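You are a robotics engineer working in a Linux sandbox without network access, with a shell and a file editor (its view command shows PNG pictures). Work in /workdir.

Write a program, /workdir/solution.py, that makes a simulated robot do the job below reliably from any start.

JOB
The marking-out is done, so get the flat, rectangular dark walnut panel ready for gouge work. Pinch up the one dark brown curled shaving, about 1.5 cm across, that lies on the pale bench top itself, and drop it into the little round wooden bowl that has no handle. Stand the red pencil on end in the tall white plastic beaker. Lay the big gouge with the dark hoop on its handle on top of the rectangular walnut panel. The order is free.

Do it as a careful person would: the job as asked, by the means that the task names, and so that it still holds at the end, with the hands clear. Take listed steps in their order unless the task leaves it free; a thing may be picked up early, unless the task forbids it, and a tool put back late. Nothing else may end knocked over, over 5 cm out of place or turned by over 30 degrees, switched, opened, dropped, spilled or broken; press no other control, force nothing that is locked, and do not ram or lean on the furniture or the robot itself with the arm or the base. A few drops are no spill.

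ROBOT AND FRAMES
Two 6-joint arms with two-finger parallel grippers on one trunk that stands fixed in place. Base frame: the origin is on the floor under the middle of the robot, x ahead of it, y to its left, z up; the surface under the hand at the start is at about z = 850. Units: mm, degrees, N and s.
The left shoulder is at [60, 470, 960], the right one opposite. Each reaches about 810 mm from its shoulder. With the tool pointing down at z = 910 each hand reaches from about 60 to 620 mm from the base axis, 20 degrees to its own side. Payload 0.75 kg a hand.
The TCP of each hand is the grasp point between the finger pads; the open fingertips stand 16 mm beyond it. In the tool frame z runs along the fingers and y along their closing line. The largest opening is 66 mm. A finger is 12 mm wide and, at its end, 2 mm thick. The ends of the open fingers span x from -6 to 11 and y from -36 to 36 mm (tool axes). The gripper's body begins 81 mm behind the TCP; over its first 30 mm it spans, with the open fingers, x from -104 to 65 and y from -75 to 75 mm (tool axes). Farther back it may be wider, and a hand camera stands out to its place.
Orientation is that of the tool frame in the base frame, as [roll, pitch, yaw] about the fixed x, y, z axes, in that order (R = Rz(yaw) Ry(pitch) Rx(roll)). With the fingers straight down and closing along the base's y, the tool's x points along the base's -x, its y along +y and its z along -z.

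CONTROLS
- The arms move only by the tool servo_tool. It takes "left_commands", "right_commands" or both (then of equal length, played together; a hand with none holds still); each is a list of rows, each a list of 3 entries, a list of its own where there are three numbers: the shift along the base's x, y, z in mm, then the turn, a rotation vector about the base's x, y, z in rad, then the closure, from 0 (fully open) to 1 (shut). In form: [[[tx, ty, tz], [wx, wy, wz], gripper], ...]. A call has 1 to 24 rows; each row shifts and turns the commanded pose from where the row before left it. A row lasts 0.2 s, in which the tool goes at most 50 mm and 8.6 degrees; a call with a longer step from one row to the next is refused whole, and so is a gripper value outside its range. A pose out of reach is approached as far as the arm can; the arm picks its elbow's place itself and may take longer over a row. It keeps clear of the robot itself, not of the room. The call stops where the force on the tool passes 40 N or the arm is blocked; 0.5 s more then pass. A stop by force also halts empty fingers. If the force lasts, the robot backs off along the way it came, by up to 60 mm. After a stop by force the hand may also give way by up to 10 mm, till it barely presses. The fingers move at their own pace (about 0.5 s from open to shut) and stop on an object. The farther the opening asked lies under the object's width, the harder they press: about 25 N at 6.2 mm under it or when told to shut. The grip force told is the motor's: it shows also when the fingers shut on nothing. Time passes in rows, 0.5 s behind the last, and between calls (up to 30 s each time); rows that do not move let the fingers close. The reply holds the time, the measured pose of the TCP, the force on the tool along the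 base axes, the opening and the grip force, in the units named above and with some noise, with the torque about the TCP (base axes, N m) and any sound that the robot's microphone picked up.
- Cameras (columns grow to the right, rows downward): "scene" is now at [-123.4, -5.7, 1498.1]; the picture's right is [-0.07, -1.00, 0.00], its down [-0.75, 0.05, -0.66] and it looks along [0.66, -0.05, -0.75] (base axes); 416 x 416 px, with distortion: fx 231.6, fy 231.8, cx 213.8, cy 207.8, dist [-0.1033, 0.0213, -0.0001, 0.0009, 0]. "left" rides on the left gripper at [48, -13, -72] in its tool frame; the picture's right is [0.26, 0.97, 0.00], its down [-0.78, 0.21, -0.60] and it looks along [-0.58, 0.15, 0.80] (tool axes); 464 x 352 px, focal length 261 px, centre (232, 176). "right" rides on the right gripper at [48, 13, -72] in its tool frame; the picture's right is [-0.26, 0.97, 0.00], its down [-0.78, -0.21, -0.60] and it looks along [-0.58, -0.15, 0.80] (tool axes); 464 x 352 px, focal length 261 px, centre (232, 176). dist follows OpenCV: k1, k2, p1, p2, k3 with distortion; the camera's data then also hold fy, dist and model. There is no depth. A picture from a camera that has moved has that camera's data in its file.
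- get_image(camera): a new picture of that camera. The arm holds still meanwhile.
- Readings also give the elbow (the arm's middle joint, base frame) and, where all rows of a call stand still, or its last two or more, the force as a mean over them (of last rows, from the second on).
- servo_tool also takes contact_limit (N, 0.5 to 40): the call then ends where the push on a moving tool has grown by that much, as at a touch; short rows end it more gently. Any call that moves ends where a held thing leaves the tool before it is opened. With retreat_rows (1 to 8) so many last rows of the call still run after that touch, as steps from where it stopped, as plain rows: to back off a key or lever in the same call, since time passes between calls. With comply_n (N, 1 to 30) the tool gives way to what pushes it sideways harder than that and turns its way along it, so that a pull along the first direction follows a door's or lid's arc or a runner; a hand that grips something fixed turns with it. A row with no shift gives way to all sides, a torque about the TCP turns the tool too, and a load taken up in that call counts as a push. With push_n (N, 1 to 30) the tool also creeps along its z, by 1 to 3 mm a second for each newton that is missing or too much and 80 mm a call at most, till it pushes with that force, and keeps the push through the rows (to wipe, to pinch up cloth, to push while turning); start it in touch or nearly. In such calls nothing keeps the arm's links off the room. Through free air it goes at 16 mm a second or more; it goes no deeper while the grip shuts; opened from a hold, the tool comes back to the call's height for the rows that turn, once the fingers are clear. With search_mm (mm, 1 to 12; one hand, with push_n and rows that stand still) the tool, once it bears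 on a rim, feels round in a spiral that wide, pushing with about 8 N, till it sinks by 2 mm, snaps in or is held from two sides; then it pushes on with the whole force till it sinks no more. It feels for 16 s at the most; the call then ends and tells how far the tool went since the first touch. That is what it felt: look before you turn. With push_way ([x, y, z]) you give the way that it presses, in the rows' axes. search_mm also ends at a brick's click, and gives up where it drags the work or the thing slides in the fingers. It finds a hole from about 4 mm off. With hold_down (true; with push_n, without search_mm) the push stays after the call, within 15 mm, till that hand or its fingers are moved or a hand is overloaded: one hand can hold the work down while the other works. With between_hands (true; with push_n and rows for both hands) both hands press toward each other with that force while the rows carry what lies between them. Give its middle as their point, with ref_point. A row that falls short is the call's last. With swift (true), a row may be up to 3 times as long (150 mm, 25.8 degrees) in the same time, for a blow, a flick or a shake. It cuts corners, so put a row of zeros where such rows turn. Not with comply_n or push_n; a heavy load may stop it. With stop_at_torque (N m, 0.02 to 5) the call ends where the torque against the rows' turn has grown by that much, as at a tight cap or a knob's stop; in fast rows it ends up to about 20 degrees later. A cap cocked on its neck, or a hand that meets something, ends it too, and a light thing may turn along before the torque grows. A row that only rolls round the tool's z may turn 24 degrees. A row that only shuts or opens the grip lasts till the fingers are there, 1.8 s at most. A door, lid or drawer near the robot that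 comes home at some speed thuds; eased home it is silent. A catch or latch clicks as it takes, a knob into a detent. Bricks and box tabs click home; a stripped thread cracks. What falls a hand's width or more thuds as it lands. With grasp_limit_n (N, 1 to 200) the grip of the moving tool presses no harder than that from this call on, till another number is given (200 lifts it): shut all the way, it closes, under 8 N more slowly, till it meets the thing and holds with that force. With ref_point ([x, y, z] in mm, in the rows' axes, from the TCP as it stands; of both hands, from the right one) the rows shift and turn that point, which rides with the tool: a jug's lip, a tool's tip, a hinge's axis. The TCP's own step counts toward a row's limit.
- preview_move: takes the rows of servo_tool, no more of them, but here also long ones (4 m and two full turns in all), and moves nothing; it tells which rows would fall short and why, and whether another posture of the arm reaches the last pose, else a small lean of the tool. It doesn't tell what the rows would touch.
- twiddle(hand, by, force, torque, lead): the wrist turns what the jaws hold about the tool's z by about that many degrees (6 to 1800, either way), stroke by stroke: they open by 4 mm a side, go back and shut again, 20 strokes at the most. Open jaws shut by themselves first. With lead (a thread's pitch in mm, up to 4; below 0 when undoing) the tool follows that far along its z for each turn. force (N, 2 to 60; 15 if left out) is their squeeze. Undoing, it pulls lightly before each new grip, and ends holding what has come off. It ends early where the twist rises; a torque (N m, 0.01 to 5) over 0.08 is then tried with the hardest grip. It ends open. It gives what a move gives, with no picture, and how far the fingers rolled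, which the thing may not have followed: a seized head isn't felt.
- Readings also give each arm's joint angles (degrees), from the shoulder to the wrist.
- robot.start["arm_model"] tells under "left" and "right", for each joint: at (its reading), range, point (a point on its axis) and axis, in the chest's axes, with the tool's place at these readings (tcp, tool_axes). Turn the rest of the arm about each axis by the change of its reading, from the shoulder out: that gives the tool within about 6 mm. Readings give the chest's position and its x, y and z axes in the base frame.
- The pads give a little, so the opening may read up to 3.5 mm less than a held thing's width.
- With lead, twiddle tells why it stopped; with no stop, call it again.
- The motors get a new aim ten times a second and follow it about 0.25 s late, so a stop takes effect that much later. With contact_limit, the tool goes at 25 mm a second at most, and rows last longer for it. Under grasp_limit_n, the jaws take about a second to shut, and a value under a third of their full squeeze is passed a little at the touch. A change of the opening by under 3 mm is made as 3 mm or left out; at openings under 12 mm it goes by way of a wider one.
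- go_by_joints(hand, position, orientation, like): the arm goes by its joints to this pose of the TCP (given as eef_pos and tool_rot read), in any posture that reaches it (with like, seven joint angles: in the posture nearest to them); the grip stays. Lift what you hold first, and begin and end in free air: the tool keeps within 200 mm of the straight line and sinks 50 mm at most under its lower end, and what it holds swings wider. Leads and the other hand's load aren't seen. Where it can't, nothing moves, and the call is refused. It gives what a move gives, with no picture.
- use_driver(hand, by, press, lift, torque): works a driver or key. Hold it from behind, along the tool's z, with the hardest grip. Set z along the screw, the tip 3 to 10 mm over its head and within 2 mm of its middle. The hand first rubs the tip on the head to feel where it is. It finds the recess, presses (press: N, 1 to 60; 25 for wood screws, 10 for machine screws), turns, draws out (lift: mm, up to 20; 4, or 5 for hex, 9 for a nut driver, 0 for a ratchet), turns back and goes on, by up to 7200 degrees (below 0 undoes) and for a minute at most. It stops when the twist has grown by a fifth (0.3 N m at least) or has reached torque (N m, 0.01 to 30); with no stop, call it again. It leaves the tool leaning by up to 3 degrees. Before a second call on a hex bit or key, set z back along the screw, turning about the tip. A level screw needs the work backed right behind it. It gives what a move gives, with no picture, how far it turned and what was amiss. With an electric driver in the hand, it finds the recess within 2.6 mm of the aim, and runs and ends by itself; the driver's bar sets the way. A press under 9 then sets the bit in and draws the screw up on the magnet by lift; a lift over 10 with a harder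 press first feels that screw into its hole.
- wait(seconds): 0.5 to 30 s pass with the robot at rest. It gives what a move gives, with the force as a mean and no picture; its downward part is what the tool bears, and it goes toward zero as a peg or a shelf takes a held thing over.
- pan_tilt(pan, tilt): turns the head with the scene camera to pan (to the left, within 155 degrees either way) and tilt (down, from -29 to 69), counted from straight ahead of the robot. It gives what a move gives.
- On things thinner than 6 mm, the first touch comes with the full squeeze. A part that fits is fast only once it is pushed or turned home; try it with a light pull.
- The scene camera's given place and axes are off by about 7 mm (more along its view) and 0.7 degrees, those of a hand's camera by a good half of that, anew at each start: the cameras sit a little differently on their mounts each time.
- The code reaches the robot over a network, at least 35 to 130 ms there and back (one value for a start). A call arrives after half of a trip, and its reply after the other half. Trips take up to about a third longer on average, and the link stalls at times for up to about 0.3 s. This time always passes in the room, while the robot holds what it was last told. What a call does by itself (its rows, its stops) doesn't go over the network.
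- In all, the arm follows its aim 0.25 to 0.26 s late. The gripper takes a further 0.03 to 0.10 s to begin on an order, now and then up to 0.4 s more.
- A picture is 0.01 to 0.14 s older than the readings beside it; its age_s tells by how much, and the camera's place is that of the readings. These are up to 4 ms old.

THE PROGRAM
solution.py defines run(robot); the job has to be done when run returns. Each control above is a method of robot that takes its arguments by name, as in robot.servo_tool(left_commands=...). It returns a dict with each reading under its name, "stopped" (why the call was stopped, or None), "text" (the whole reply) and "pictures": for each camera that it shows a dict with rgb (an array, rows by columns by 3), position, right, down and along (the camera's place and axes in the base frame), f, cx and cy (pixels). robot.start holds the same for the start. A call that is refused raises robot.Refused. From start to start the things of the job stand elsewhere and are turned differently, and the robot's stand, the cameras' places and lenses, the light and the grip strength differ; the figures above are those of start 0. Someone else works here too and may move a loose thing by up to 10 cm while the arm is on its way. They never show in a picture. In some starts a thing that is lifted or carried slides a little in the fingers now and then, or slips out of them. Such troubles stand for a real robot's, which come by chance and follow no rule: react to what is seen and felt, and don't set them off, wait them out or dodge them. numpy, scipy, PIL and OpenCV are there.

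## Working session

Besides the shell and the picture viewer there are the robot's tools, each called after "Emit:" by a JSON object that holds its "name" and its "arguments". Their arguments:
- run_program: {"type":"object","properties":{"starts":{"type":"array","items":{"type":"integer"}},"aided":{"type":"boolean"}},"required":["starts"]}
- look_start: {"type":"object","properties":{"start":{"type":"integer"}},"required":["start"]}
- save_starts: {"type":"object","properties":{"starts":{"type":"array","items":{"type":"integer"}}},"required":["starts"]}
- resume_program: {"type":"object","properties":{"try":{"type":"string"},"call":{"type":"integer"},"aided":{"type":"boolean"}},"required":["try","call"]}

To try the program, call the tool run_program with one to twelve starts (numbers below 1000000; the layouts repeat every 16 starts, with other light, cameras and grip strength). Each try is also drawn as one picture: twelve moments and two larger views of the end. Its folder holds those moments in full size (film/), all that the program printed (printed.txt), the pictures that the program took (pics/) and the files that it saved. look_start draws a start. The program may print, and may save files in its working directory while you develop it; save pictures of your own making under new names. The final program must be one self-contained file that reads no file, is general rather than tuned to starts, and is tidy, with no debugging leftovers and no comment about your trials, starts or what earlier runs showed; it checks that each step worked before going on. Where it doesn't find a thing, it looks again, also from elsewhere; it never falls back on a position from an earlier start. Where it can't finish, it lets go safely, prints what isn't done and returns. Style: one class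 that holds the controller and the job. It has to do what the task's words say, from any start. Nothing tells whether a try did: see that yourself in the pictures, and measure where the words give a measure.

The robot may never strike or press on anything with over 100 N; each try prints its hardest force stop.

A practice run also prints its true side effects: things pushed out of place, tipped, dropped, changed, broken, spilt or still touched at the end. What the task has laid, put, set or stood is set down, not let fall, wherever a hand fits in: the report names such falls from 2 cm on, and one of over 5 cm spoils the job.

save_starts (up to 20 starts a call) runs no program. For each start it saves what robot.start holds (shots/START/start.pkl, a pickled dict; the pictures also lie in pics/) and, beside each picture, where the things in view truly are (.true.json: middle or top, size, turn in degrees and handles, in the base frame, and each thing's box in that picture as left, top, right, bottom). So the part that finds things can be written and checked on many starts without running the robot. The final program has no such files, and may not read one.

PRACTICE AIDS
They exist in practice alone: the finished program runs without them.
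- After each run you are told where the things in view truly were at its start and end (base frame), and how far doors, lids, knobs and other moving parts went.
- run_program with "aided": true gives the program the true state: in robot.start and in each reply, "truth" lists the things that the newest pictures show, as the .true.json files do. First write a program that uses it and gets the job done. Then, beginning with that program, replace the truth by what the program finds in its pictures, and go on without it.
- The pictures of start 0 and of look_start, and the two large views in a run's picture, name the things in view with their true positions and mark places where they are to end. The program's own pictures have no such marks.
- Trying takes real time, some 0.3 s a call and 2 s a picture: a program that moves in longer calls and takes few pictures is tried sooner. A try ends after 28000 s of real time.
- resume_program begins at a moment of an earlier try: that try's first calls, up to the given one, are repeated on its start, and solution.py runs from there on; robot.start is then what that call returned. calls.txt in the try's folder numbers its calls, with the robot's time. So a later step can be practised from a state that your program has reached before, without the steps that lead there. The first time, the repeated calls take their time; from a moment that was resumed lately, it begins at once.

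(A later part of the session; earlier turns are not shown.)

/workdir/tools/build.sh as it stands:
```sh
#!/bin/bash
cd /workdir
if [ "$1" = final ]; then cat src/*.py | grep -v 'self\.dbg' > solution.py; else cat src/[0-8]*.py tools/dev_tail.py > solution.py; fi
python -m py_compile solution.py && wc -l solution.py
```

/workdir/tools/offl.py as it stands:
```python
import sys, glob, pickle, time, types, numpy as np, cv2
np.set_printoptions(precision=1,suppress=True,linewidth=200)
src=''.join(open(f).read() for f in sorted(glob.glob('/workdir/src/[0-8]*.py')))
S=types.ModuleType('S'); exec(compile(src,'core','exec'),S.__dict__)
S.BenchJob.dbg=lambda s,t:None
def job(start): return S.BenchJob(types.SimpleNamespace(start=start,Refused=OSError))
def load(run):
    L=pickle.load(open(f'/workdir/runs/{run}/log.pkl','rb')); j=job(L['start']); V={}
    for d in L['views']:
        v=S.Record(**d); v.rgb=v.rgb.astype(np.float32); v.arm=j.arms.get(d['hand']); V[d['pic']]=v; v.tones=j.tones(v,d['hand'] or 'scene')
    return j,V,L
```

```bash
cd /workdir && ls src && for f in src/*.py; do echo "== $f: [$(tail -n 1 $f | cut -c1-60)]"; done; f=$(grep -l "def locate_held_pencil" src/*.py); echo >> $f; tools/build.sh final; grep -n -B2 -A2 "# -----" solution.py | head -70; python -m pyflakes solution.py 2>&1 | head; python -m pycodestyle --max-line-length=120 solution.py 2>&1 | head; cp solution.py solution_final_v50.py.txt; md5sum solution.py
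```

```text
00_head.py
05_init.py
10_kin.py
20_cam.py
30_cal.py
40_see.py
50_plan.py
60_move.py
70_world.py
80_job.py
90_tail.py
== src/00_head.py: []
== src/05_init.py: []
== src/10_kin.py: []
== src/20_cam.py: []
== src/30_cal.py: []
== src/40_see.py: [        return pinch + (arm.load.balls[:, :3] - pinch) @ spi]
== src/50_plan.py: []
== src/60_move.py: []
== src/70_world.py: []
== src/80_job.py: [        print("Not done: " + "; ".join(undone) if undone els]
== src/90_tail.py: [    BenchJob(robot).run()]
1490 solution.py
150-        self.random = np.random.default_rng(0)
151-
152:    # ------------------------------------------------------------------ kinematics
153-
154-    def make_arm(self, name):
--
215-        return self.forward(arm, self.joints(arm))[:2]
216-
217:    # ------------------------------------------------------------------ cameras
218-
219-    def make_view(self, picture, arm=None):
--
343-        return tones
344-
345:    # ------------------------------------------------------------------ calibration
346-
347-    def find_fingertips(self, arm, views):
--
454-        self.fit_errors(arm)
455-
456:    # ------------------------------------------------------------------ finding things
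457-
458-    def colours(self, view):
--
594-        return pinch + (arm.load.balls[:, :3] - pinch) @ spin.T
595-
596:    # ------------------------------------------------------------------ planning
597-
598-    def balls(self, arm, joints, opening, load=None):
--
891-        return self.cheapest(np.where(np.min(gaps, axis=0) > 10, cost, np.inf), position, axes, way=way)
892-
893:    # ------------------------------------------------------------------ moving
894-
895-    def send(self, arm, rows, **options):
--
1000-                return
1001-
1002:    # ------------------------------------------------------------------ keeping track of things
1003-
1004-    @staticmethod
--
1172-        raise RuntimeError("the %s hand cannot see the %s" % (arm.name, name))
1173-
1174:    # ------------------------------------------------------------------ handling things
1175-
1176-    def hemmed_in(self, name, grasp_cost):
--
1331-        self.survey()
1332-
1333:    # ------------------------------------------------------------------ the job
1334-
1335-    def shaving_is_in_bowl(self):
python3.13: No module named pyflakes
python3.13: No module named pycodestyle
c33581968c9281ff4084eea1e6c61935  solution.py
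```

Emit:
{"name": "run_program", "arguments": {"starts": [1000,1001,1002,1003,1004,1005,1006,1007,1008,1009,1010,1011]}}

```text
start 1000: the program ran to its end; ended at 320 s after 161 calls; force stops 0; side effects: none; picture: runs/050_start1000/film.png
truly, at the start (base frame, mm): small wooden bowl middle [520.0, 382.0, 864.0], turned -62.0 degrees; pencil middle [321.0, -97.0, 854.0], turned 171.0 degrees; white plastic beaker middle [431.0, -215.0, 933.0], turned -71.0 degrees; hooped carving gouge middle [557.0, 76.0, 863.0], turned 109.0 degrees; walnut panel middle [401.0, 101.0, 861.0], turned -93.0 degrees
truly, at the end (base frame, mm): curled shaving middle [520.0, 381.0, 858.0], turned 165.0 degrees; small wooden bowl middle [520.0, 382.0, 864.0], turned -62.0 degrees; white plastic beaker middle [431.0, -215.0, 933.0], turned -71.0 degrees; hooped carving gouge middle [401.0, 102.0, 885.0], turned 78.0 degrees; walnut panel middle [401.0, 101.0, 861.0], turned -93.0 degrees; drill plug middle [650.0, 470.0, 905.0], turned 0.0 degrees
truly, parts that move: sliding clamp jaw slides from -88 (shut) to 85 (open) mm: -0.5 at the start, -0.5 to -0.5 on the way, -0.5 at the end; vice handle turns from 0 (shut) to 6300 (open) degrees: 3734 at the start, 3734 to 3734 on the way, 3734 at the end; vice jaw slides from 0 (shut) to 70 (open) mm: 41.5 at the start, 41.5 to 41.5 on the way, 41.5 at the end; clamp release lever turns from 0 (shut) to 18 (open) degrees: -0 at the start, -0 to -0 on the way, -0 at the end; clamp trigger turns from 0 (shut) to 18 (open) degrees: -0 at the start, -0 to -0 on the way, -0 at the end
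All done.

start 1001: the program ran to its end; ended at 377 s after 204 calls; force stops 0; side effects: none; picture: runs/050_start1001/film.png
truly, at the start (base frame, mm): small wooden bowl middle [512.0, 346.0, 864.0], turned 52.0 degrees; pencil middle [278.0, -82.0, 854.0], turned -113.0 degrees; white plastic beaker middle [434.0, -345.0, 933.0], turned -113.0 degrees; hooped carving gouge middle [532.0, -95.0, 863.0], turned -89.0 degrees; walnut panel middle [420.0, 2.0, 861.0], turned 91.0 degrees; one-hand bar clamp middle [631.0, -315.0, 789.0], turned 10.0 degrees
truly, at the end (base frame, mm): small wooden bowl middle [512.0, 346.0, 864.0], turned 52.0 degrees; white plastic beaker middle [434.0, -345.0, 933.0], turned -113.0 degrees; hooped carving gouge middle [428.0, 5.0, 886.0], turned -89.0 degrees; walnut panel middle [420.0, 2.0, 861.0], turned 91.0 degrees
truly, parts that move: vice handle turns from 0 (shut) to 6300 (open) degrees: 3734 at the start, 3734 to 3734 on the way, 3734 at the end; vice jaw slides from 0 (shut) to 70 (open) mm: 41.5 at the start, 41.5 to 41.5 on the way, 41.5 at the end; sliding clamp jaw slides from -88 (shut) to 85 (open) mm: -0.5 at the start, -0.5 to -0.5 on the way, -0.5 at the end; clamp release lever turns from 0 (shut) to 18 (open) degrees: -0 at the start, -0 to -0 on the way, -0 at the end; clamp trigger turns from 0 (shut) to 18 (open) degrees: -0 at the start, -0 to -0 on the way, -0 at the end
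All done.

start 1002: the program ran to its end; ended at 619 s after 293 calls; force stops 0; side effects: none; picture: runs/050_start1002/film.png
truly, at the start (base frame, mm): small wooden bowl middle [467.0, 310.0, 864.0], turned 92.0 degrees; pencil middle [428.0, -53.0, 854.0], turned 26.0 degrees; white plastic beaker middle [392.0, -292.0, 933.0], turned -88.0 degrees; hooped carving gouge middle [543.0, -66.0, 863.0], turned 89.0 degrees; walnut panel middle [337.0, 112.0, 861.0], turned -85.0 degrees; drill plug middle [650.0, 370.0, 905.0], turned 0.0 degrees; one-hand bar clamp middle [631.0, -315.0, 789.0], turned 10.0 degrees
truly, at the end (base frame, mm): small wooden bowl middle [467.0, 310.0, 864.0], turned 92.0 degrees; white plastic beaker middle [392.0, -292.0, 933.0], turned -88.0 degrees; hooped carving gouge middle [335.0, 123.0, 885.0], turned 94.0 degrees; walnut panel middle [337.0, 112.0, 861.0], turned -85.0 degrees
truly, parts that move: sliding clamp jaw slides from -88 (shut) to 85 (open) mm: -0.5 at the start, -0.5 to -0.5 on the way, -0.5 at the end; clamp release lever turns from 0 (shut) to 18 (open) degrees: -0 at the start, -0 to -0 on the way, -0 at the end; vice handle turns from 0 (shut) to 6300 (open) degrees: 3734 at the start, 3734 to 3734 on the way, 3734 at the end; vice jaw slides from 0 (shut) to 70 (open) mm: 41.5 at the start, 41.5 to 41.5 on the way, 41.5 at the end; clamp trigger turns from 0 (shut) to 18 (open) degrees: -0 at the start, -0 to -0 on the way, -0 at the end
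A step failed: the shaving is not in the fingers
All done.

start 1003: the program ran to its end; ended at 1624 s after 662 calls; force stops 0; side effects: none; picture: runs/050_start1003/film.png
truly, at the start (base frame, mm): small wooden bowl middle [563.0, 345.0, 864.0], turned 2.0 degrees; pencil middle [329.0, 7.0, 854.0], turned 101.0 degrees; white plastic beaker middle [347.0, -194.0, 933.0], turned 149.0 degrees; hooped carving gouge middle [605.0, 112.0, 863.0], turned 104.0 degrees; walnut panel middle [448.0, 85.0, 861.0], turned -82.0 degrees
truly, at the end (base frame, mm): small wooden bowl middle [563.0, 345.0, 864.0], turned 2.0 degrees; white plastic beaker middle [347.0, -194.0, 933.0], turned 149.0 degrees; hooped carving gouge middle [442.0, 92.0, 886.0], turned 78.0 degrees; walnut panel middle [448.0, 85.0, 861.0], turned -82.0 degrees
truly, parts that move: sliding clamp jaw slides from -88 (shut) to 85 (open) mm: -0.5 at the start, -0.5 to -0.5 on the way, -0.5 at the end; clamp release lever turns from 0 (shut) to 18 (open) degrees: -0 at the start, -0 to -0 on the way, -0 at the end; vice handle turns from 0 (shut) to 6300 (open) degrees: 3734 at the start, 3734 to 3734 on the way, 3734 at the end; vice jaw slides from 0 (shut) to 70 (open) mm: 41.5 at the start, 41.5 to 41.5 on the way, 41.5 at the end; clamp trigger turns from 0 (shut) to 18 (open) degrees: -0 at the start, -0 to -0 on the way, -0 at the end
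A step failed: stopped in row 16 (left hand): the held thing left the tool; the commanded pose is now the measured one
A step failed: the shaving is not to be found
A step failed: the shaving is not to be found
Not done: the shaving is not in the bowl

start 1004: the program ran to its end; ended at 407 s after 210 calls; force stops 0; side effects: none; picture: runs/050_start1004/film.png
truly, at the start (base frame, mm): small wooden bowl middle [523.0, 384.0, 864.0], turned 154.0 degrees; pencil middle [289.0, -22.0, 854.0], turned -135.0 degrees; white plastic beaker middle [279.0, -212.0, 933.0], turned 146.0 degrees; hooped carving gouge middle [561.0, 50.0, 863.0], turned -99.0 degrees; walnut panel middle [343.0, 145.0, 861.0], turned -174.0 degrees
truly, at the end (base frame, mm): small wooden bowl middle [477.0, 435.0, 864.0], turned 164.0 degrees; white plastic beaker middle [279.0, -212.0, 933.0], turned 146.0 degrees; hooped carving gouge middle [341.0, 145.0, 885.0], turned -173.0 degrees; walnut panel middle [343.0, 145.0, 861.0], turned -174.0 degrees
truly, parts that move: sliding clamp jaw slides from -88 (shut) to 85 (open) mm: -0.5 at the start, -0.5 to -0.5 on the way, -0.5 at the end; vice handle turns from 0 (shut) to 6300 (open) degrees: 3734 at the start, 3734 to 3734 on the way, 3734 at the end; vice jaw slides from 0 (shut) to 70 (open) mm: 41.5 at the start, 41.5 to 41.5 on the way, 41.5 at the end; clamp release lever turns from 0 (shut) to 18 (open) degrees: -0 at the start, -0 to -0 on the way, -0 at the end; clamp trigger turns from 0 (shut) to 18 (open) degrees: -0 at the start, -0 to -0 on the way, -0 at the end
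All done.

start 1005: the program ran to its end; ended at 340 s after 179 calls; force stops 0; side effects: none; picture: runs/050_start1005/film.png
truly, at the start (base frame, mm): small wooden bowl middle [501.0, 411.0, 864.0], turned 71.0 degrees; pencil middle [394.0, -63.0, 854.0], turned 179.0 degrees; white plastic beaker middle [395.0, -155.0, 933.0], turned 104.0 degrees; hooped carving gouge middle [543.0, 129.0, 863.0], turned -83.0 degrees; walnut panel middle [346.0, 200.0, 861.0], turned -168.0 degrees
truly, at the end (base frame, mm): small wooden bowl middle [501.0, 411.0, 864.0], turned 71.0 degrees; white plastic beaker middle [395.0, -155.0, 933.0], turned 104.0 degrees; hooped carving gouge middle [337.0, 199.0, 885.0], turned -169.0 degrees; walnut panel middle [346.0, 200.0, 861.0], turned -168.0 degrees; drill plug middle [650.0, 470.0, 905.0], turned 0.0 degrees
truly, parts that move: clamp release lever turns from 0 (shut) to 18 (open) degrees: -0 at the start, -0 to -0 on the way, -0 at the end; sliding clamp jaw slides from -88 (shut) to 85 (open) mm: -0.5 at the start, -0.5 to -0.5 on the way, -0.5 at the end; vice handle turns from 0 (shut) to 6300 (open) degrees: 3734 at the start, 3734 to 3734 on the way, 3734 at the end; vice jaw slides from 0 (shut) to 70 (open) mm: 41.5 at the start, 41.5 to 41.5 on the way, 41.5 at the end; clamp trigger turns from 0 (shut) to 18 (open) degrees: -0 at the start, -0 to -0 on the way, -0 at the end
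All done.

start 1006: the program ran to its end; ended at 493 s after 231 calls; force stops 0; side effects: none; picture: runs/050_start1006/film.png
truly, at the start (base frame, mm): curled shaving middle [339.0, 261.0, 853.0], turned -34.0 degrees; small wooden bowl middle [486.0, 190.0, 864.0], turned 27.0 degrees; pencil middle [315.0, -198.0, 854.0], turned -85.0 degrees; white plastic beaker middle [404.0, -268.0, 933.0], turned 20.0 degrees; hooped carving gouge middle [549.0, -89.0, 863.0], turned -105.0 degrees; walnut panel middle [417.0, -1.0, 861.0], turned -88.0 degrees; drill plug middle [650.0, 370.0, 905.0], turned 0.0 degrees
truly, at the end (base frame, mm): curled shaving middle [486.0, 189.0, 858.0], turned -37.0 degrees; small wooden bowl middle [486.0, 190.0, 864.0], turned 27.0 degrees; white plastic beaker middle [404.0, -268.0, 933.0], turned 20.0 degrees; hooped carving gouge middle [427.0, 1.0, 886.0], turned -60.0 degrees; walnut panel middle [415.0, -1.0, 861.0], turned -87.0 degrees
truly, parts that move: sliding clamp jaw slides from -88 (shut) to 85 (open) mm: -0.5 at the start, -0.5 to -0.5 on the way, -0.5 at the end; vice handle turns from 0 (shut) to 6300 (open) degrees: 3734 at the start, 3734 to 3734 on the way, 3734 at the end; vice jaw slides from 0 (shut) to 70 (open) mm: 41.5 at the start, 41.5 to 41.5 on the way, 41.5 at the end; clamp release lever turns from 0 (shut) to 18 (open) degrees: -0 at the start, -0 to -0 on the way, -0 at the end; clamp trigger turns from 0 (shut) to 18 (open) degrees: -0 at the start, -0 to -0 on the way, -0 at the end
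A step failed: stopped in row 10 (right hand): the held thing left the tool; the commanded pose is now the measured one
All done.

start 1007: the program ran to its end; ended at 444 s after 223 calls; force stops 0; side effects: none; picture: runs/050_start1007/film.png
truly, at the start (base frame, mm): small wooden bowl middle [470.0, 285.0, 864.0], turned -97.0 degrees; pencil middle [283.0, -223.0, 854.0], turned -137.0 degrees; white plastic beaker middle [434.0, -177.0, 933.0], turned 19.0 degrees; hooped carving gouge middle [546.0, 13.0, 863.0], turned 113.0 degrees; walnut panel middle [319.0, 39.0, 861.0], turned -70.0 degrees; one-hand bar clamp middle [631.0, -315.0, 789.0], turned 10.0 degrees
truly, at the end (base frame, mm): small wooden bowl middle [470.0, 285.0, 864.0], turned -97.0 degrees; white plastic beaker middle [434.0, -177.0, 933.0], turned 19.0 degrees; hooped carving gouge middle [313.0, 39.0, 885.0], turned 141.0 degrees; walnut panel middle [319.0, 39.0, 861.0], turned -70.0 degrees
truly, parts that move: clamp release lever turns from 0 (shut) to 18 (open) degrees: -0 at the start, -0 to -0 on the way, -0 at the end; sliding clamp jaw slides from -88 (shut) to 85 (open) mm: -0.5 at the start, -0.5 to -0.5 on the way, -0.5 at the end; vice handle turns from 0 (shut) to 6300 (open) degrees: 3734 at the start, 3734 to 3734 on the way, 3734 at the end; vice jaw slides from 0 (shut) to 70 (open) mm: 41.5 at the start, 41.5 to 41.5 on the way, 41.5 at the end; clamp trigger turns from 0 (shut) to 18 (open) degrees: -0 at the start, -0 to -0 on the way, -0 at the end
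All done.

start 1008: the program ran to its end; ended at 546 s after 280 calls; force stops 0; side effects: none; picture: runs/050_start1008/film.png
truly, at the start (base frame, mm): small wooden bowl middle [542.0, 341.0, 864.0], turned -75.0 degrees; pencil middle [285.0, -53.0, 854.0], turned 75.0 degrees; white plastic beaker middle [315.0, -223.0, 933.0], turned -51.0 degrees; hooped carving gouge middle [522.0, 42.0, 863.0], turned -76.0 degrees; walnut panel middle [320.0, 197.0, 861.0], turned -144.0 degrees
truly, at the end (base frame, mm): small wooden bowl middle [542.0, 341.0, 864.0], turned -75.0 degrees; white plastic beaker middle [315.0, -223.0, 933.0], turned -51.0 degrees; hooped carving gouge middle [329.0, 201.0, 885.0], turned 39.0 degrees; walnut panel middle [320.0, 197.0, 861.0], turned -144.0 degrees; drill plug middle [650.0, 470.0, 905.0], turned 0.0 degrees
truly, parts that move: sliding clamp jaw slides from -88 (shut) to 85 (open) mm: -0.5 at the start, -0.5 to -0.5 on the way, -0.5 at the end; vice handle turns from 0 (shut) to 6300 (open) degrees: 3734 at the start, 3734 to 3734 on the way, 3734 at the end; vice jaw slides from 0 (shut) to 70 (open) mm: 41.5 at the start, 41.5 to 41.5 on the way, 41.5 at the end; clamp release lever turns from 0 (shut) to 18 (open) degrees: -0 at the start, -0 to -0 on the way, -0 at the end; clamp trigger turns from 0 (shut) to 18 (open) degrees: -0 at the start, -0 to -0 on the way, -0 at the end
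A step failed: stopped in row 7 (left hand): the held thing left the tool; the commanded pose is now the measured one
All done.

start 1009: the program ran to its end; ended at 410 s after 212 calls; force stops 0; side effects: none; picture: runs/050_start1009/film.png
truly, at the start (base frame, mm): small wooden bowl middle [537.0, 245.0, 864.0], turned 83.0 degrees; pencil middle [274.0, -10.0, 854.0], turned 67.0 degrees; white plastic beaker middle [413.0, -287.0, 933.0], turned 175.0 degrees; hooped carving gouge middle [545.0, -45.0, 863.0], turned 88.0 degrees; walnut panel middle [421.0, -11.0, 861.0], turned -100.0 degrees
truly, at the end (base frame, mm): small wooden bowl middle [537.0, 245.0, 864.0], turned 83.0 degrees; pencil middle [412.0, -266.0, 938.0], turned 91.0 degrees; white plastic beaker middle [413.0, -287.0, 933.0], turned 175.0 degrees; hooped carving gouge middle [428.0, -3.0, 886.0], turned 79.0 degrees; walnut panel middle [421.0, -11.0, 861.0], turned -100.0 degrees
truly, parts that move: sliding clamp jaw slides from -88 (shut) to 85 (open) mm: -0.5 at the start, -0.5 to -0.5 on the way, -0.5 at the end; vice handle turns from 0 (shut) to 6300 (open) degrees: 3734 at the start, 3734 to 3734 on the way, 3734 at the end; vice jaw slides from 0 (shut) to 70 (open) mm: 41.5 at the start, 41.5 to 41.5 on the way, 41.5 at the end; clamp release lever turns from 0 (shut) to 18 (open) degrees: -0 at the start, -0 to -0 on the way, -0 at the end; clamp trigger turns from 0 (shut) to 18 (open) degrees: -0 at the start, -0 to -0 on the way, -0 at the end
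All done.

start 1010: the program ran to its end; ended at 537 s after 259 calls; force stops 0; side effects: none; picture: runs/050_start1010/film.png
truly, at the start (base frame, mm): small wooden bowl middle [609.0, 265.0, 864.0], turned 9.0 degrees; pencil middle [326.0, -116.0, 854.0], turned -78.0 degrees; white plastic beaker middle [402.0, -283.0, 933.0], turned -17.0 degrees; hooped carving gouge middle [544.0, 15.0, 863.0], turned -89.0 degrees; walnut panel middle [410.0, 87.0, 861.0], turned 96.0 degrees
truly, at the end (base frame, mm): small wooden bowl middle [609.0, 265.0, 864.0], turned 9.0 degrees; pencil middle [404.0, -262.0, 938.0], turned -94.0 degrees; white plastic beaker middle [402.0, -283.0, 933.0], turned -18.0 degrees; hooped carving gouge middle [411.0, 87.0, 886.0], turned -93.0 degrees; walnut panel middle [410.0, 87.0, 861.0], turned 96.0 degrees
truly, parts that move: clamp release lever turns from 0 (shut) to 18 (open) degrees: -0 at the start, -0 to -0 on the way, -0 at the end; sliding clamp jaw slides from -88 (shut) to 85 (open) mm: -0.5 at the start, -0.5 to -0.5 on the way, -0.5 at the end; vice handle turns from 0 (shut) to 6300 (open) degrees: 3734 at the start, 3734 to 3734 on the way, 3734 at the end; vice jaw slides from 0 (shut) to 70 (open) mm: 41.5 at the start, 41.5 to 41.5 on the way, 41.5 at the end
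A step failed: the pencil cannot be brought over the beaker
All done.

start 1011: the program ran to its end; ended at 313 s after 161 calls; force stops 0; side effects: none; picture: runs/050_start1011/film.png
truly, at the start (base frame, mm): small wooden bowl middle [507.0, 252.0, 864.0], turned -49.0 degrees; pencil middle [400.0, -76.0, 854.0], turned -154.0 degrees; white plastic beaker middle [404.0, -238.0, 933.0], turned 95.0 degrees; hooped carving gouge middle [570.0, -2.0, 863.0], turned 88.0 degrees; walnut panel middle [321.0, 138.0, 861.0], turned -114.0 degrees; drill plug middle [650.0, 420.0, 905.0], turned 0.0 degrees
truly, at the end (base frame, mm): curled shaving middle [501.0, 257.0, 858.0], turned 144.0 degrees; small wooden bowl middle [507.0, 252.0, 864.0], turned -49.0 degrees; white plastic beaker middle [404.0, -238.0, 933.0], turned 95.0 degrees; hooped carving gouge middle [302.0, 148.0, 885.0], turned 57.0 degrees; walnut panel middle [321.0, 138.0, 861.0], turned -114.0 degrees
truly, parts that move: sliding clamp jaw slides from -88 (shut) to 85 (open) mm: -0.5 at the start, -0.5 to -0.5 on the way, -0.5 at the end; vice handle turns from 0 (shut) to 6300 (open) degrees: 3734 at the start, 3734 to 3734 on the way, 3734 at the end; vice jaw slides from 0 (shut) to 70 (open) mm: 41.5 at the start, 41.5 to 41.5 on the way, 41.5 at the end; clamp release lever turns from 0 (shut) to 18 (open) degrees: -0 at the start, -0 to -0 on the way, -0 at the end; clamp trigger turns from 0 (shut) to 18 (open) degrees: -0 at the start, -0 to -0 on the way, -0 at the end
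All done.
```

```bash
cd /workdir && ls runs/050_start1003 runs/050_start1003/pics | head -30; cat runs/050_start1003/pics/$(ls runs/050_start1003/pics | grep json | head -1); echo; cat runs/050_start1003/printed.txt; head -c 1500 runs/050_start1003/calls.txt; cat tools/chk.py
```

```text
runs/050_start1003:
calls.txt
film
film.png
pics
printed.txt
solution.py

runs/050_start1003/pics:
000_left.json
000_left.png
000_right.json
000_right.png
000_scene.json
000_scene.png
004_scene.json
004_scene.png
007_left.json
007_left.png
009_left.json
009_left.png
012_left.json
012_left.png
014_left.json
014_left.png
017_left.json
017_left.png
021_left.json
021_left.png
023_left.json
{"position": [240.2, 193.5, 1275.9], "right": [-0.2535, 0.9673, 0.0076], "down": [0.7803, 0.1999, 0.5925], "along": [0.5717, 0.1561, -0.8055], "f": 260.6, "cx": 232.0, "cy": 176.0, "age_s": 0.03}
A step failed: stopped in row 16 (left hand): the held thing left the tool; the commanded pose is now the measured one
A step failed: the shaving is not to be found
A step failed: the shaving is not to be found
Not done: the shaving is not in the bowl
1 1.9 s go_by_joints
2 2.9 s go_by_joints
3 4.0 s pan_tilt
4 4.1 s get_image
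5 11.2 s servo_tool
6 11.3 s get_image
7 15.6 s servo_tool
8 15.7 s get_image
9 20.2 s servo_tool
10 20.3 s get_image
11 24.8 s servo_tool
12 24.9 s get_image
13 29.7 s servo_tool
14 29.8 s get_image
15 34.6 s servo_tool
16 38.4 s servo_tool
17 38.5 s get_image
18 42.4 s servo_tool
19 42.5 s get_image
20 46.5 s servo_tool
21 46.6 s get_image
22 50.0 s servo_tool
23 50.0 s get_image
24 51.2 s get_image
25 56.8 s servo_tool
26 60.2 s servo_tool
27 60.3 s get_image
28 62.4 s get_image
29 64.9 s servo_tool
30 66.8 s servo_tool
31 70.0 s servo_tool
32 70.8 s servo_tool
33 71.6 s servo_tool
34 72.4 s servo_tool
35 73.2 s servo_tool
36 74.0 s servo_tool
37 74.8 s servo_tool
38 75.7 s servo_tool
39 77.9 s servo_tool
40 80.9 s servo_tool
41 84.1 s servo_tool
42 87.3 s servo_tool
43 87.4 s get_image
44 89.5 s servo_tool
45 93.5 s servo_tool
46 94.9 s servo_tool
47 97.3 s servo_tool
48 98.9 s servo_tool
49 103.6 s servo_tool
50 104.8 s servo_tool
51 105.7 s go_by_joints
52 106.5 s go_by_joints
53 106.6 s get_image
54 112.9 s servo_tool
55 117.1 s servo_tool
56 117.2 s get_image
57 120.2 s servo_tool
58 124.0 s servo_tool
59 127.8 s servo_tool
60 131.6 s servo_tool
61 131.7 s get_image
62 136.5 s servo_tool
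63 140.1 s servo_tool
64 140.2 s get_image
65 145.7 s servo_tool
66 145.8 s get_image
67 150.5 s servo_tool
68 154.2 s servo_tool
69 154.3 s get_image
70 157.1 s servo_tool
71 157.2 s get_image
72 160.9 s serimport sys,re; sys.path.insert(0,'tools')
from offl import *
tiles=[]
for d in sorted(glob.glob('runs/%s_*'%sys.argv[1]),key=lambda d:int(d.split('start')[1])):
    j,V,L=load(d[5:]); T=open(d+'/log.txt').read(); col=[]
    for key,name in (('streak','bowl'),('beaker red','beaker')):
        m=re.findall(r'\[\d+ p(\d+) t\d+\]\s+'+key,T)
        if not m: col.append(np.zeros((200,200,3),np.uint8)); continue
        v=V[int(m[-1])]; c=v.things[name]['place']+S.SOLIDS[name][3]*S.UP
        v.free[:]=1; img=j.plan_view(v,v.rgb,c,40 if name=='bowl' else 62,0.4 if name=='bowl' else 0.62)[0]
        col.append(cv2.resize(np.uint8(np.clip(img*(1.5 if name=='bowl' else 1),0,255)),(200,200))[...,::-1].copy())
    t=np.vstack(col); cv2.putText(t,d.split('start')[1],(3,14),0,0.5,(0,160,0),2); tiles.append(t)
while len(tiles)%6: tiles.append(tiles[0]*0)
cv2.imwrite('viz/m.png',np.vstack([np.hstack(tiles[i:i+6]) for i in range(0,len(tiles),6)]))
```

View /workdir/runs/050_start1003/film.png

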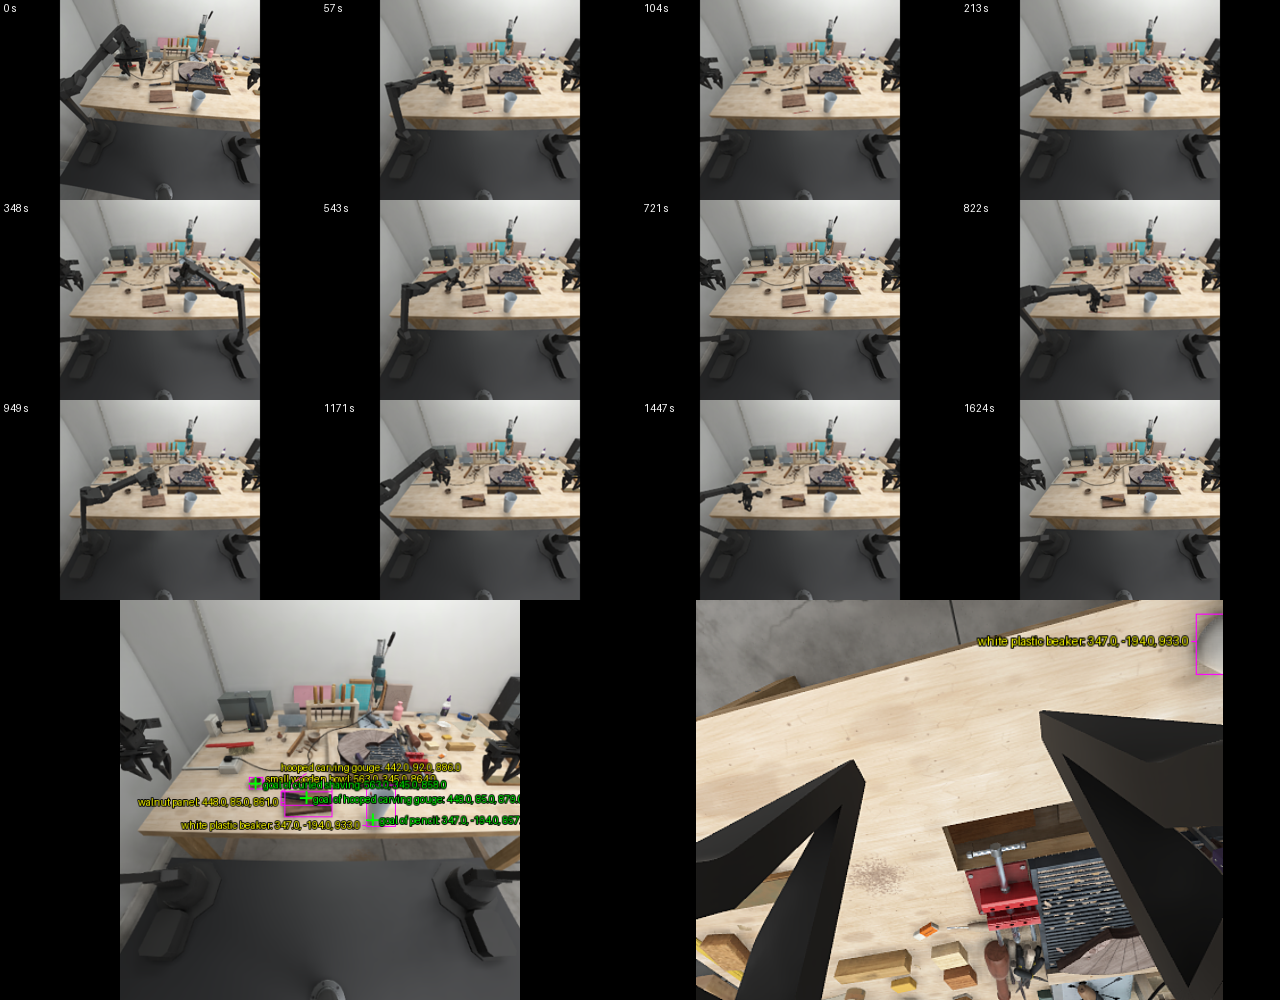

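```bash
cd /workdir && cat > tools/fin.py <<'E'
"""Montage for runs of the final build: last close hand pictures of bowl and beaker (true end places given)."""
import sys,glob,json,re,cv2,numpy as np
run=sys.argv[1]; P=json.load(open(sys.argv[2])); tiles=[]
def crops(d,c,half,near):
    out=[]
    for f in sorted(glob.glob(d+'/pics/*.json'),key=lambda f:int(f.split('/')[-1].split('_')[0])):
        if 'scene' in f: continue
        j=json.load(open(f)); R=np.column_stack([j[k] for k in('right','down','along')]); p=np.array(j['position'])
        l=(c-p)@R
        if l[2]<60: continue
        u,v=l[:2]/l[2]*j['f']+[j['cx'],j['cy']]; dist=np.linalg.norm(l)
        if abs(u-232)<70 and 40<v<170 and dist<near and (p-c)[2]/dist>0.75: out.append((f,u,v,half*j['f']/l[2]))
    return out
for s,(bowl,beaker) in P.items():
    d='runs/%s_start%s'%(run,s); col=[]
    for c,half,near,gain in ((np.array(bowl+[872.]),42,260,1.5),(np.array(beaker+[1015.]),70,400,1)):
        cs=crops(d,c,half,near)
        if not cs: col.append(np.zeros((200,200,3),np.uint8)); continue
        f,u,v,h=cs[-1]; im=cv2.imread(f[:-5]+'.png')
        M=np.array([[h/100,0,u-h],[0,h/100,v-h]]); t=cv2.warpAffine(im,M,(200,200),flags=cv2.INTER_CUBIC|cv2.WARP_INVERSE_MAP)
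        t=np.uint8(np.clip(t*float(gain),0,255)); cv2.putText(t,f.split('/')[-1][:-5],(3,195),0,0.4,(200,0,0),1); col.append(t)
    t=np.vstack(col); cv2.putText(t,s,(3,14),0,0.5,(0,160,0),2); tiles.append(t)
while len(tiles)%6: tiles.append(tiles[0]*0)
cv2.imwrite('viz/m.png',np.vstack([np.hstack(tiles[i:i+6]) for i in range(0,len(tiles),6)]))
E
cat > viz/p050.json <<'E'
{"1000":[[520,382],[431,-215]],"1001":[[512,346],[434,-345]],"1002":[[467,310],[392,-292]],"1003":[[563,345],[347,-194]],"1004":[[477,435],[279,-212]],"1005":[[501,411],[395,-155]],"1006":[[486,190],[404,-268]],"1007":[[470,285],[434,-177]],"1008":[[542,341],[315,-223]],"1009":[[537,245],[413,-287]],"1010":[[609,265],[402,-283]],"1011":[[507,252],[404,-238]]}
E
python tools/fin.py 050 viz/p050.json
python - <<'E'
import cv2,numpy as np
d='runs/050_start1003/pics/'
ims=[cv2.imread(d+'%03d_left.png'%n) for n in (27,43,56,61,64,66)]
for im,n in zip(ims,(27,43,56,61,64,66)): cv2.putText(im,str(n),(3,20),0,0.7,(0,160,0),2)
cv2.imwrite('viz/m2.png',np.vstack([np.hstack(ims[:3]),np.hstack(ims[3:])]))
E
```

```text
[ WARN:0@0.009] global loadsave.cpp:275 findDecoder imread_('runs/050_start1003/pics/027_left.png'): can't open/read file: check file path/integrity
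[ WARN:0@0.009] global loadsave.cpp:275 findDecoder imread_('runs/050_start1003/pics/043_left.png'): can't open/read file: check file path/integrity
[ WARN:0@0.009] global loadsave.cpp:275 findDecoder imread_('runs/050_start1003/pics/056_left.png'): can't open/read file: check file path/integrity
[ WARN:0@0.009] global loadsave.cpp:275 findDecoder imread_('runs/050_start1003/pics/061_left.png'): can't open/read file: check file path/integrity
[ WARN:0@0.009] global loadsave.cpp:275 findDecoder imread_('runs/050_start1003/pics/064_left.png'): can't open/read file: check file path/integrity
[ WARN:0@0.009] global loadsave.cpp:275 findDecoder imread_('runs/050_start1003/pics/066_left.png'): can't open/read file: check file path/integrity
Traceback (most recent call last):
  File "<stdin>", line 5, in <module>
cv2.error: OpenCV(4.12.0) :-1: error: (-5:Bad argument) in function 'imwrite'
> Overload resolution failed:
>  - img data type = object is not supported
>  - Expected Ptr<cv::UMat> for argument 'img'
```

View /workdir/viz/m.png

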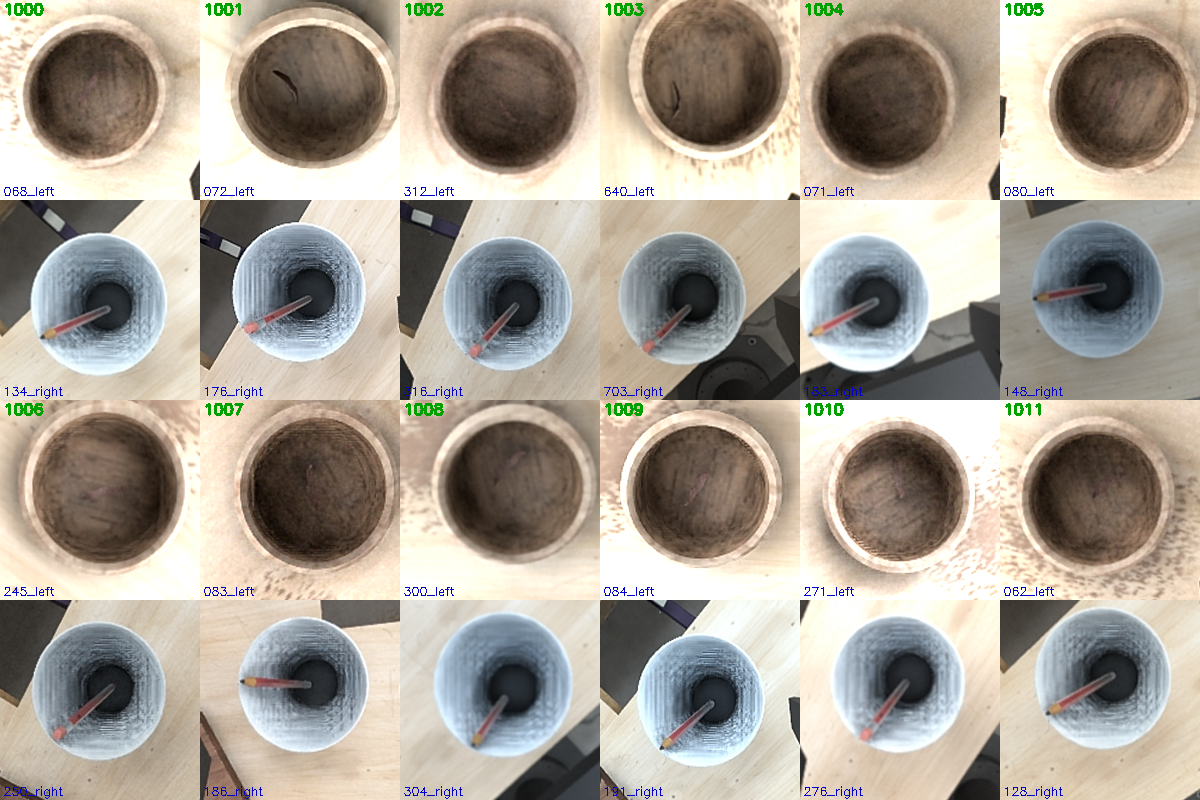

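View /workdir/viz/m2.png

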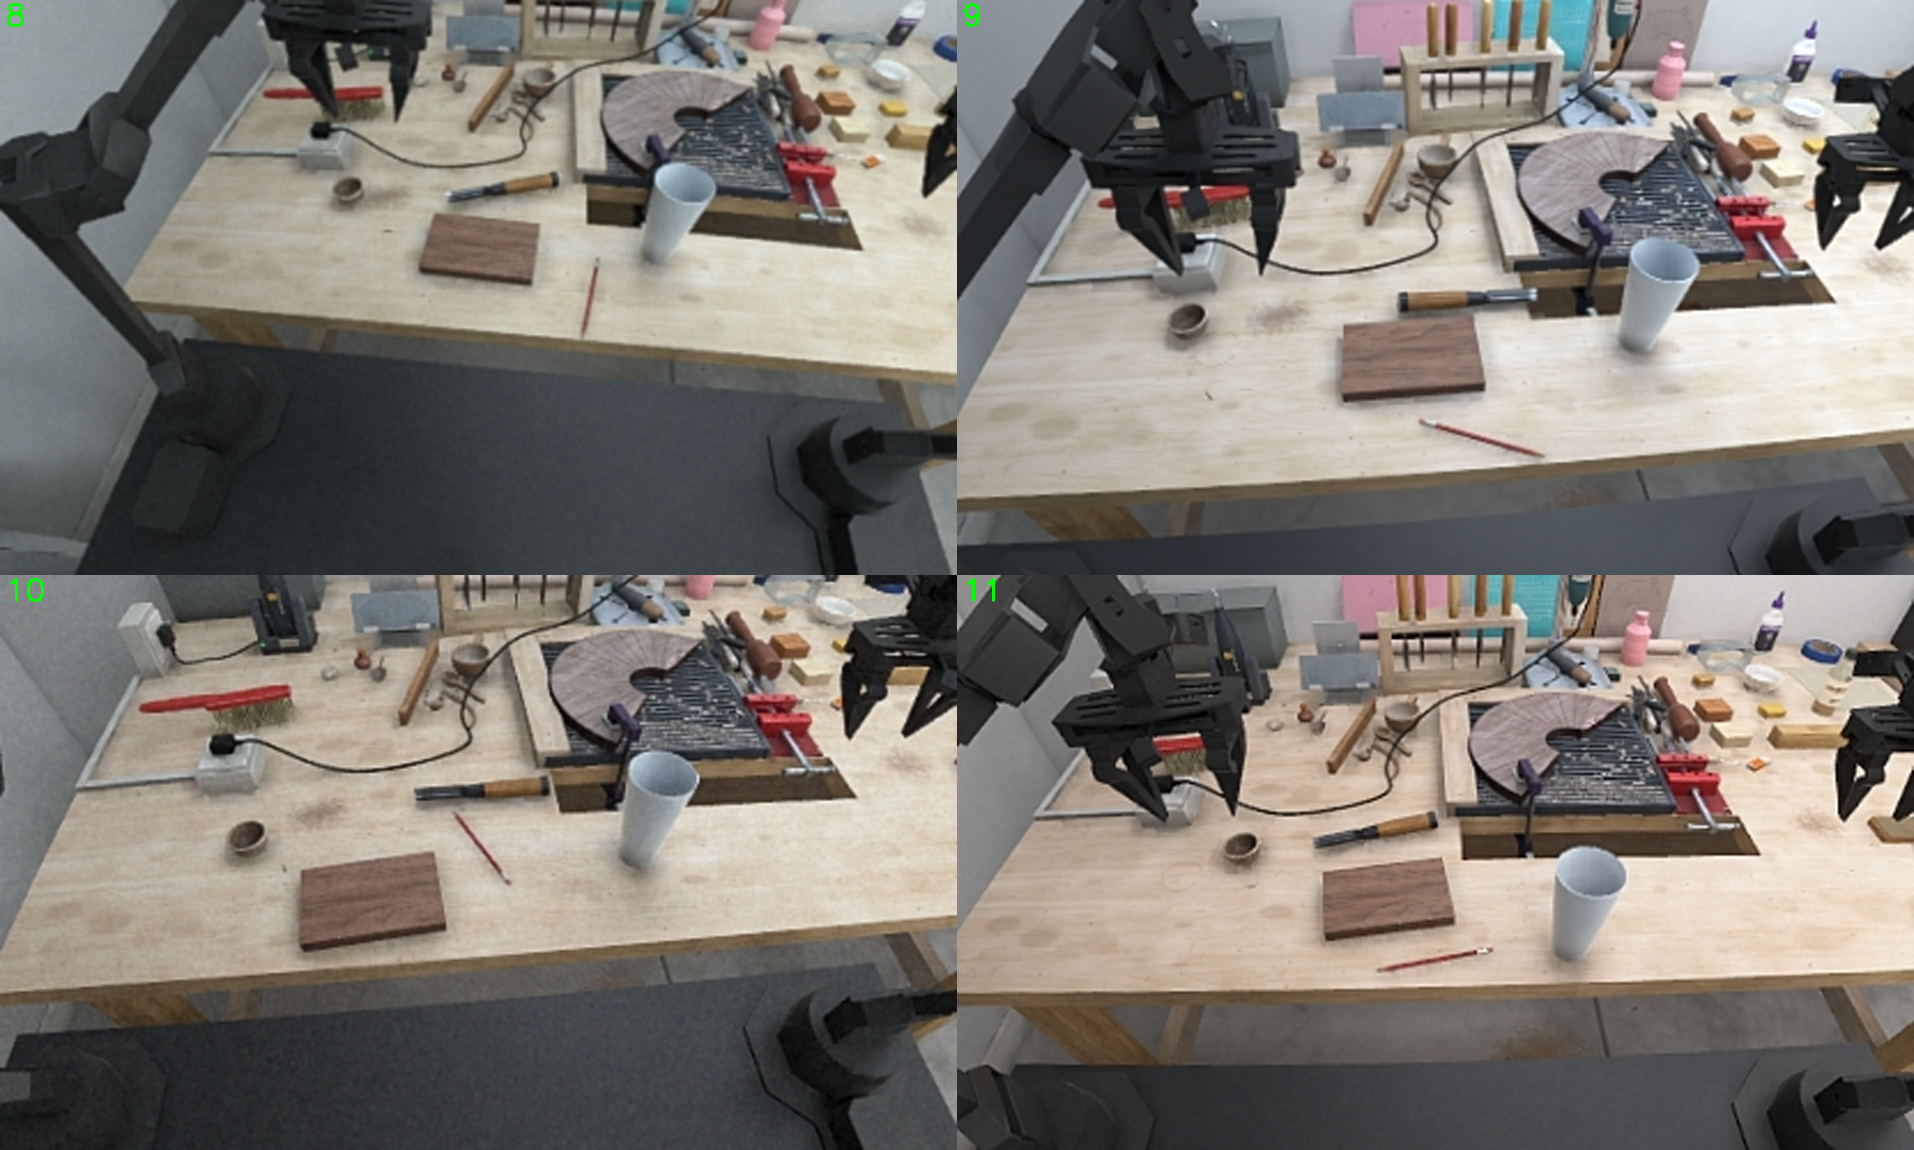

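```bash
cd /workdir && cat > tools/fin2.py <<'E'
"""First and last close look into the bowl, plain and with the red-minus-yellow hue enhanced."""
import sys,glob,json,cv2,numpy as np
run=sys.argv[1]; P=json.load(open(sys.argv[2])); tiles=[]
exec(open('tools/fin.py').read().split('tiles=[]')[1].split('for s,')[0])
def tile(f,u,v,h):
    im=cv2.imread(f[:-5]+'.png').astype(np.float32); lg=np.log(cv2.GaussianBlur(im,(0,0),1.0)+4)
    hue=lg[...,2]-2*lg[...,1]+lg[...,0]
    M=np.array([[h/75,0,u-h],[0,h/75,v-h]]); w=lambda a:cv2.warpAffine(a,M,(150,150),flags=cv2.INTER_CUBIC|cv2.WARP_INVERSE_MAP)
    a=np.uint8(np.clip(w(im)*1.6,0,255)); b=w(hue); b=np.uint8(np.clip((b-np.median(b[50:100,50:100]))*1400+70,0,255))
    cv2.putText(a,f.split('/')[-1][:-5],(3,145),0,0.4,(200,0,0),1); return a,np.dstack([b]*3)
for s,(bowl,_) in P.items():
    cs=crops('runs/%s_start%s'%(run,s),np.array(bowl+[872.]),40,215)
    cs=cs or crops('runs/%s_start%s'%(run,s),np.array(bowl+[872.]),40,280)
    t=np.vstack([np.hstack(tile(*cs[0])),np.hstack(tile(*cs[-1]))]); cv2.putText(t,s,(3,14),0,0.5,(0,160,0),2); tiles.append(t)
while len(tiles)%4: tiles.append(tiles[0]*0)
cv2.imwrite('viz/m.png',np.vstack([np.hstack(tiles[i:i+4]) for i in range(0,len(tiles),4)]))
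E
python tools/fin2.py 050 viz/p050.json; ls runs/050_start1003/pics | grep png | sort -n | head -40 | tr '\n' ' '; cat tools/offl.py; ls tools
```

```text
000_left.png 000_right.png 000_scene.png 004_scene.png 007_left.png 009_left.png 012_left.png 014_left.png 017_left.png 021_left.png 023_left.png 026_left.png 028_left.png 029_scene.png 033_scene.png 034_left.png 053_left.png 066_scene.png 070_left.png 077_left.png 081_left.png 084_left.png 088_left.png 090_left.png 092_left.png 095_left.png 097_left.png 101_left.png 106_left.png 111_left.png 115_left.png 117_left.png 119_left.png 123_left.png 127_left.png 129_left.png 135_left.png 139_left.png 142_left.png 146_left.png import sys, glob, pickle, time, types, numpy as np, cv2
np.set_printoptions(precision=1,suppress=True,linewidth=200)
src=''.join(open(f).read() for f in sorted(glob.glob('/workdir/src/[0-8]*.py')))
S=types.ModuleType('S'); exec(compile(src,'core','exec'),S.__dict__)
S.BenchJob.dbg=lambda s,t:None
def job(start): return S.BenchJob(types.SimpleNamespace(start=start,Refused=OSError))
def load(run):
    L=pickle.load(open(f'/workdir/runs/{run}/log.pkl','rb')); j=job(L['start']); V={}
    for d in L['views']:
        v=S.Record(**d); v.rgb=v.rgb.astype(np.float32); v.arm=j.arms.get(d['hand']); V[d['pic']]=v; v.tones=j.tones(v,d['hand'] or 'scene')
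    return j,V,L
build.sh
cal1.py
cal2.py
cal3.py
chk.py
dev_tail.py
exp_edge.py
exp_gfall.py
exp_grip.py
exp_pfall.py
exp_pinch.py
exp_pinch2.py
exp_rake.py
exp_slip.py
exp_tight.py
fin.py
fin2.py
fing.py
fing2.py
fric.py
grid.py
gview.py
kin.py
lags.py
lay.py
mkexp.sh
mont.py
offl.py
pp.py
probe_base.py
pv.py
resume.sh
s_pinch.py
sub.py
sum.py
t_anchor.py
t_anchor2.py
t_bend.py
t_bend2.py
t_bowl.py
t_bowl_view.py
t_cal.py
t_cast.py
t_cramp.py
t_expo.py
t_g214.py
t_gain.py
t_geo.py
t_grake.py
t_gview.py
t_held.py
t_hue.py
t_hue2.py
t_inbowl.py
t_inside.py
t_marks.py
t_pfit.py
t_pinch.py
t_plan.py
t_red.py
t_route.py
t_scene.py
t_shav.py
t_shv2.py
t_shv3.py
t_shv4.py
t_streak.py
t_streak2.py
t_tone.py
t_work.py
```

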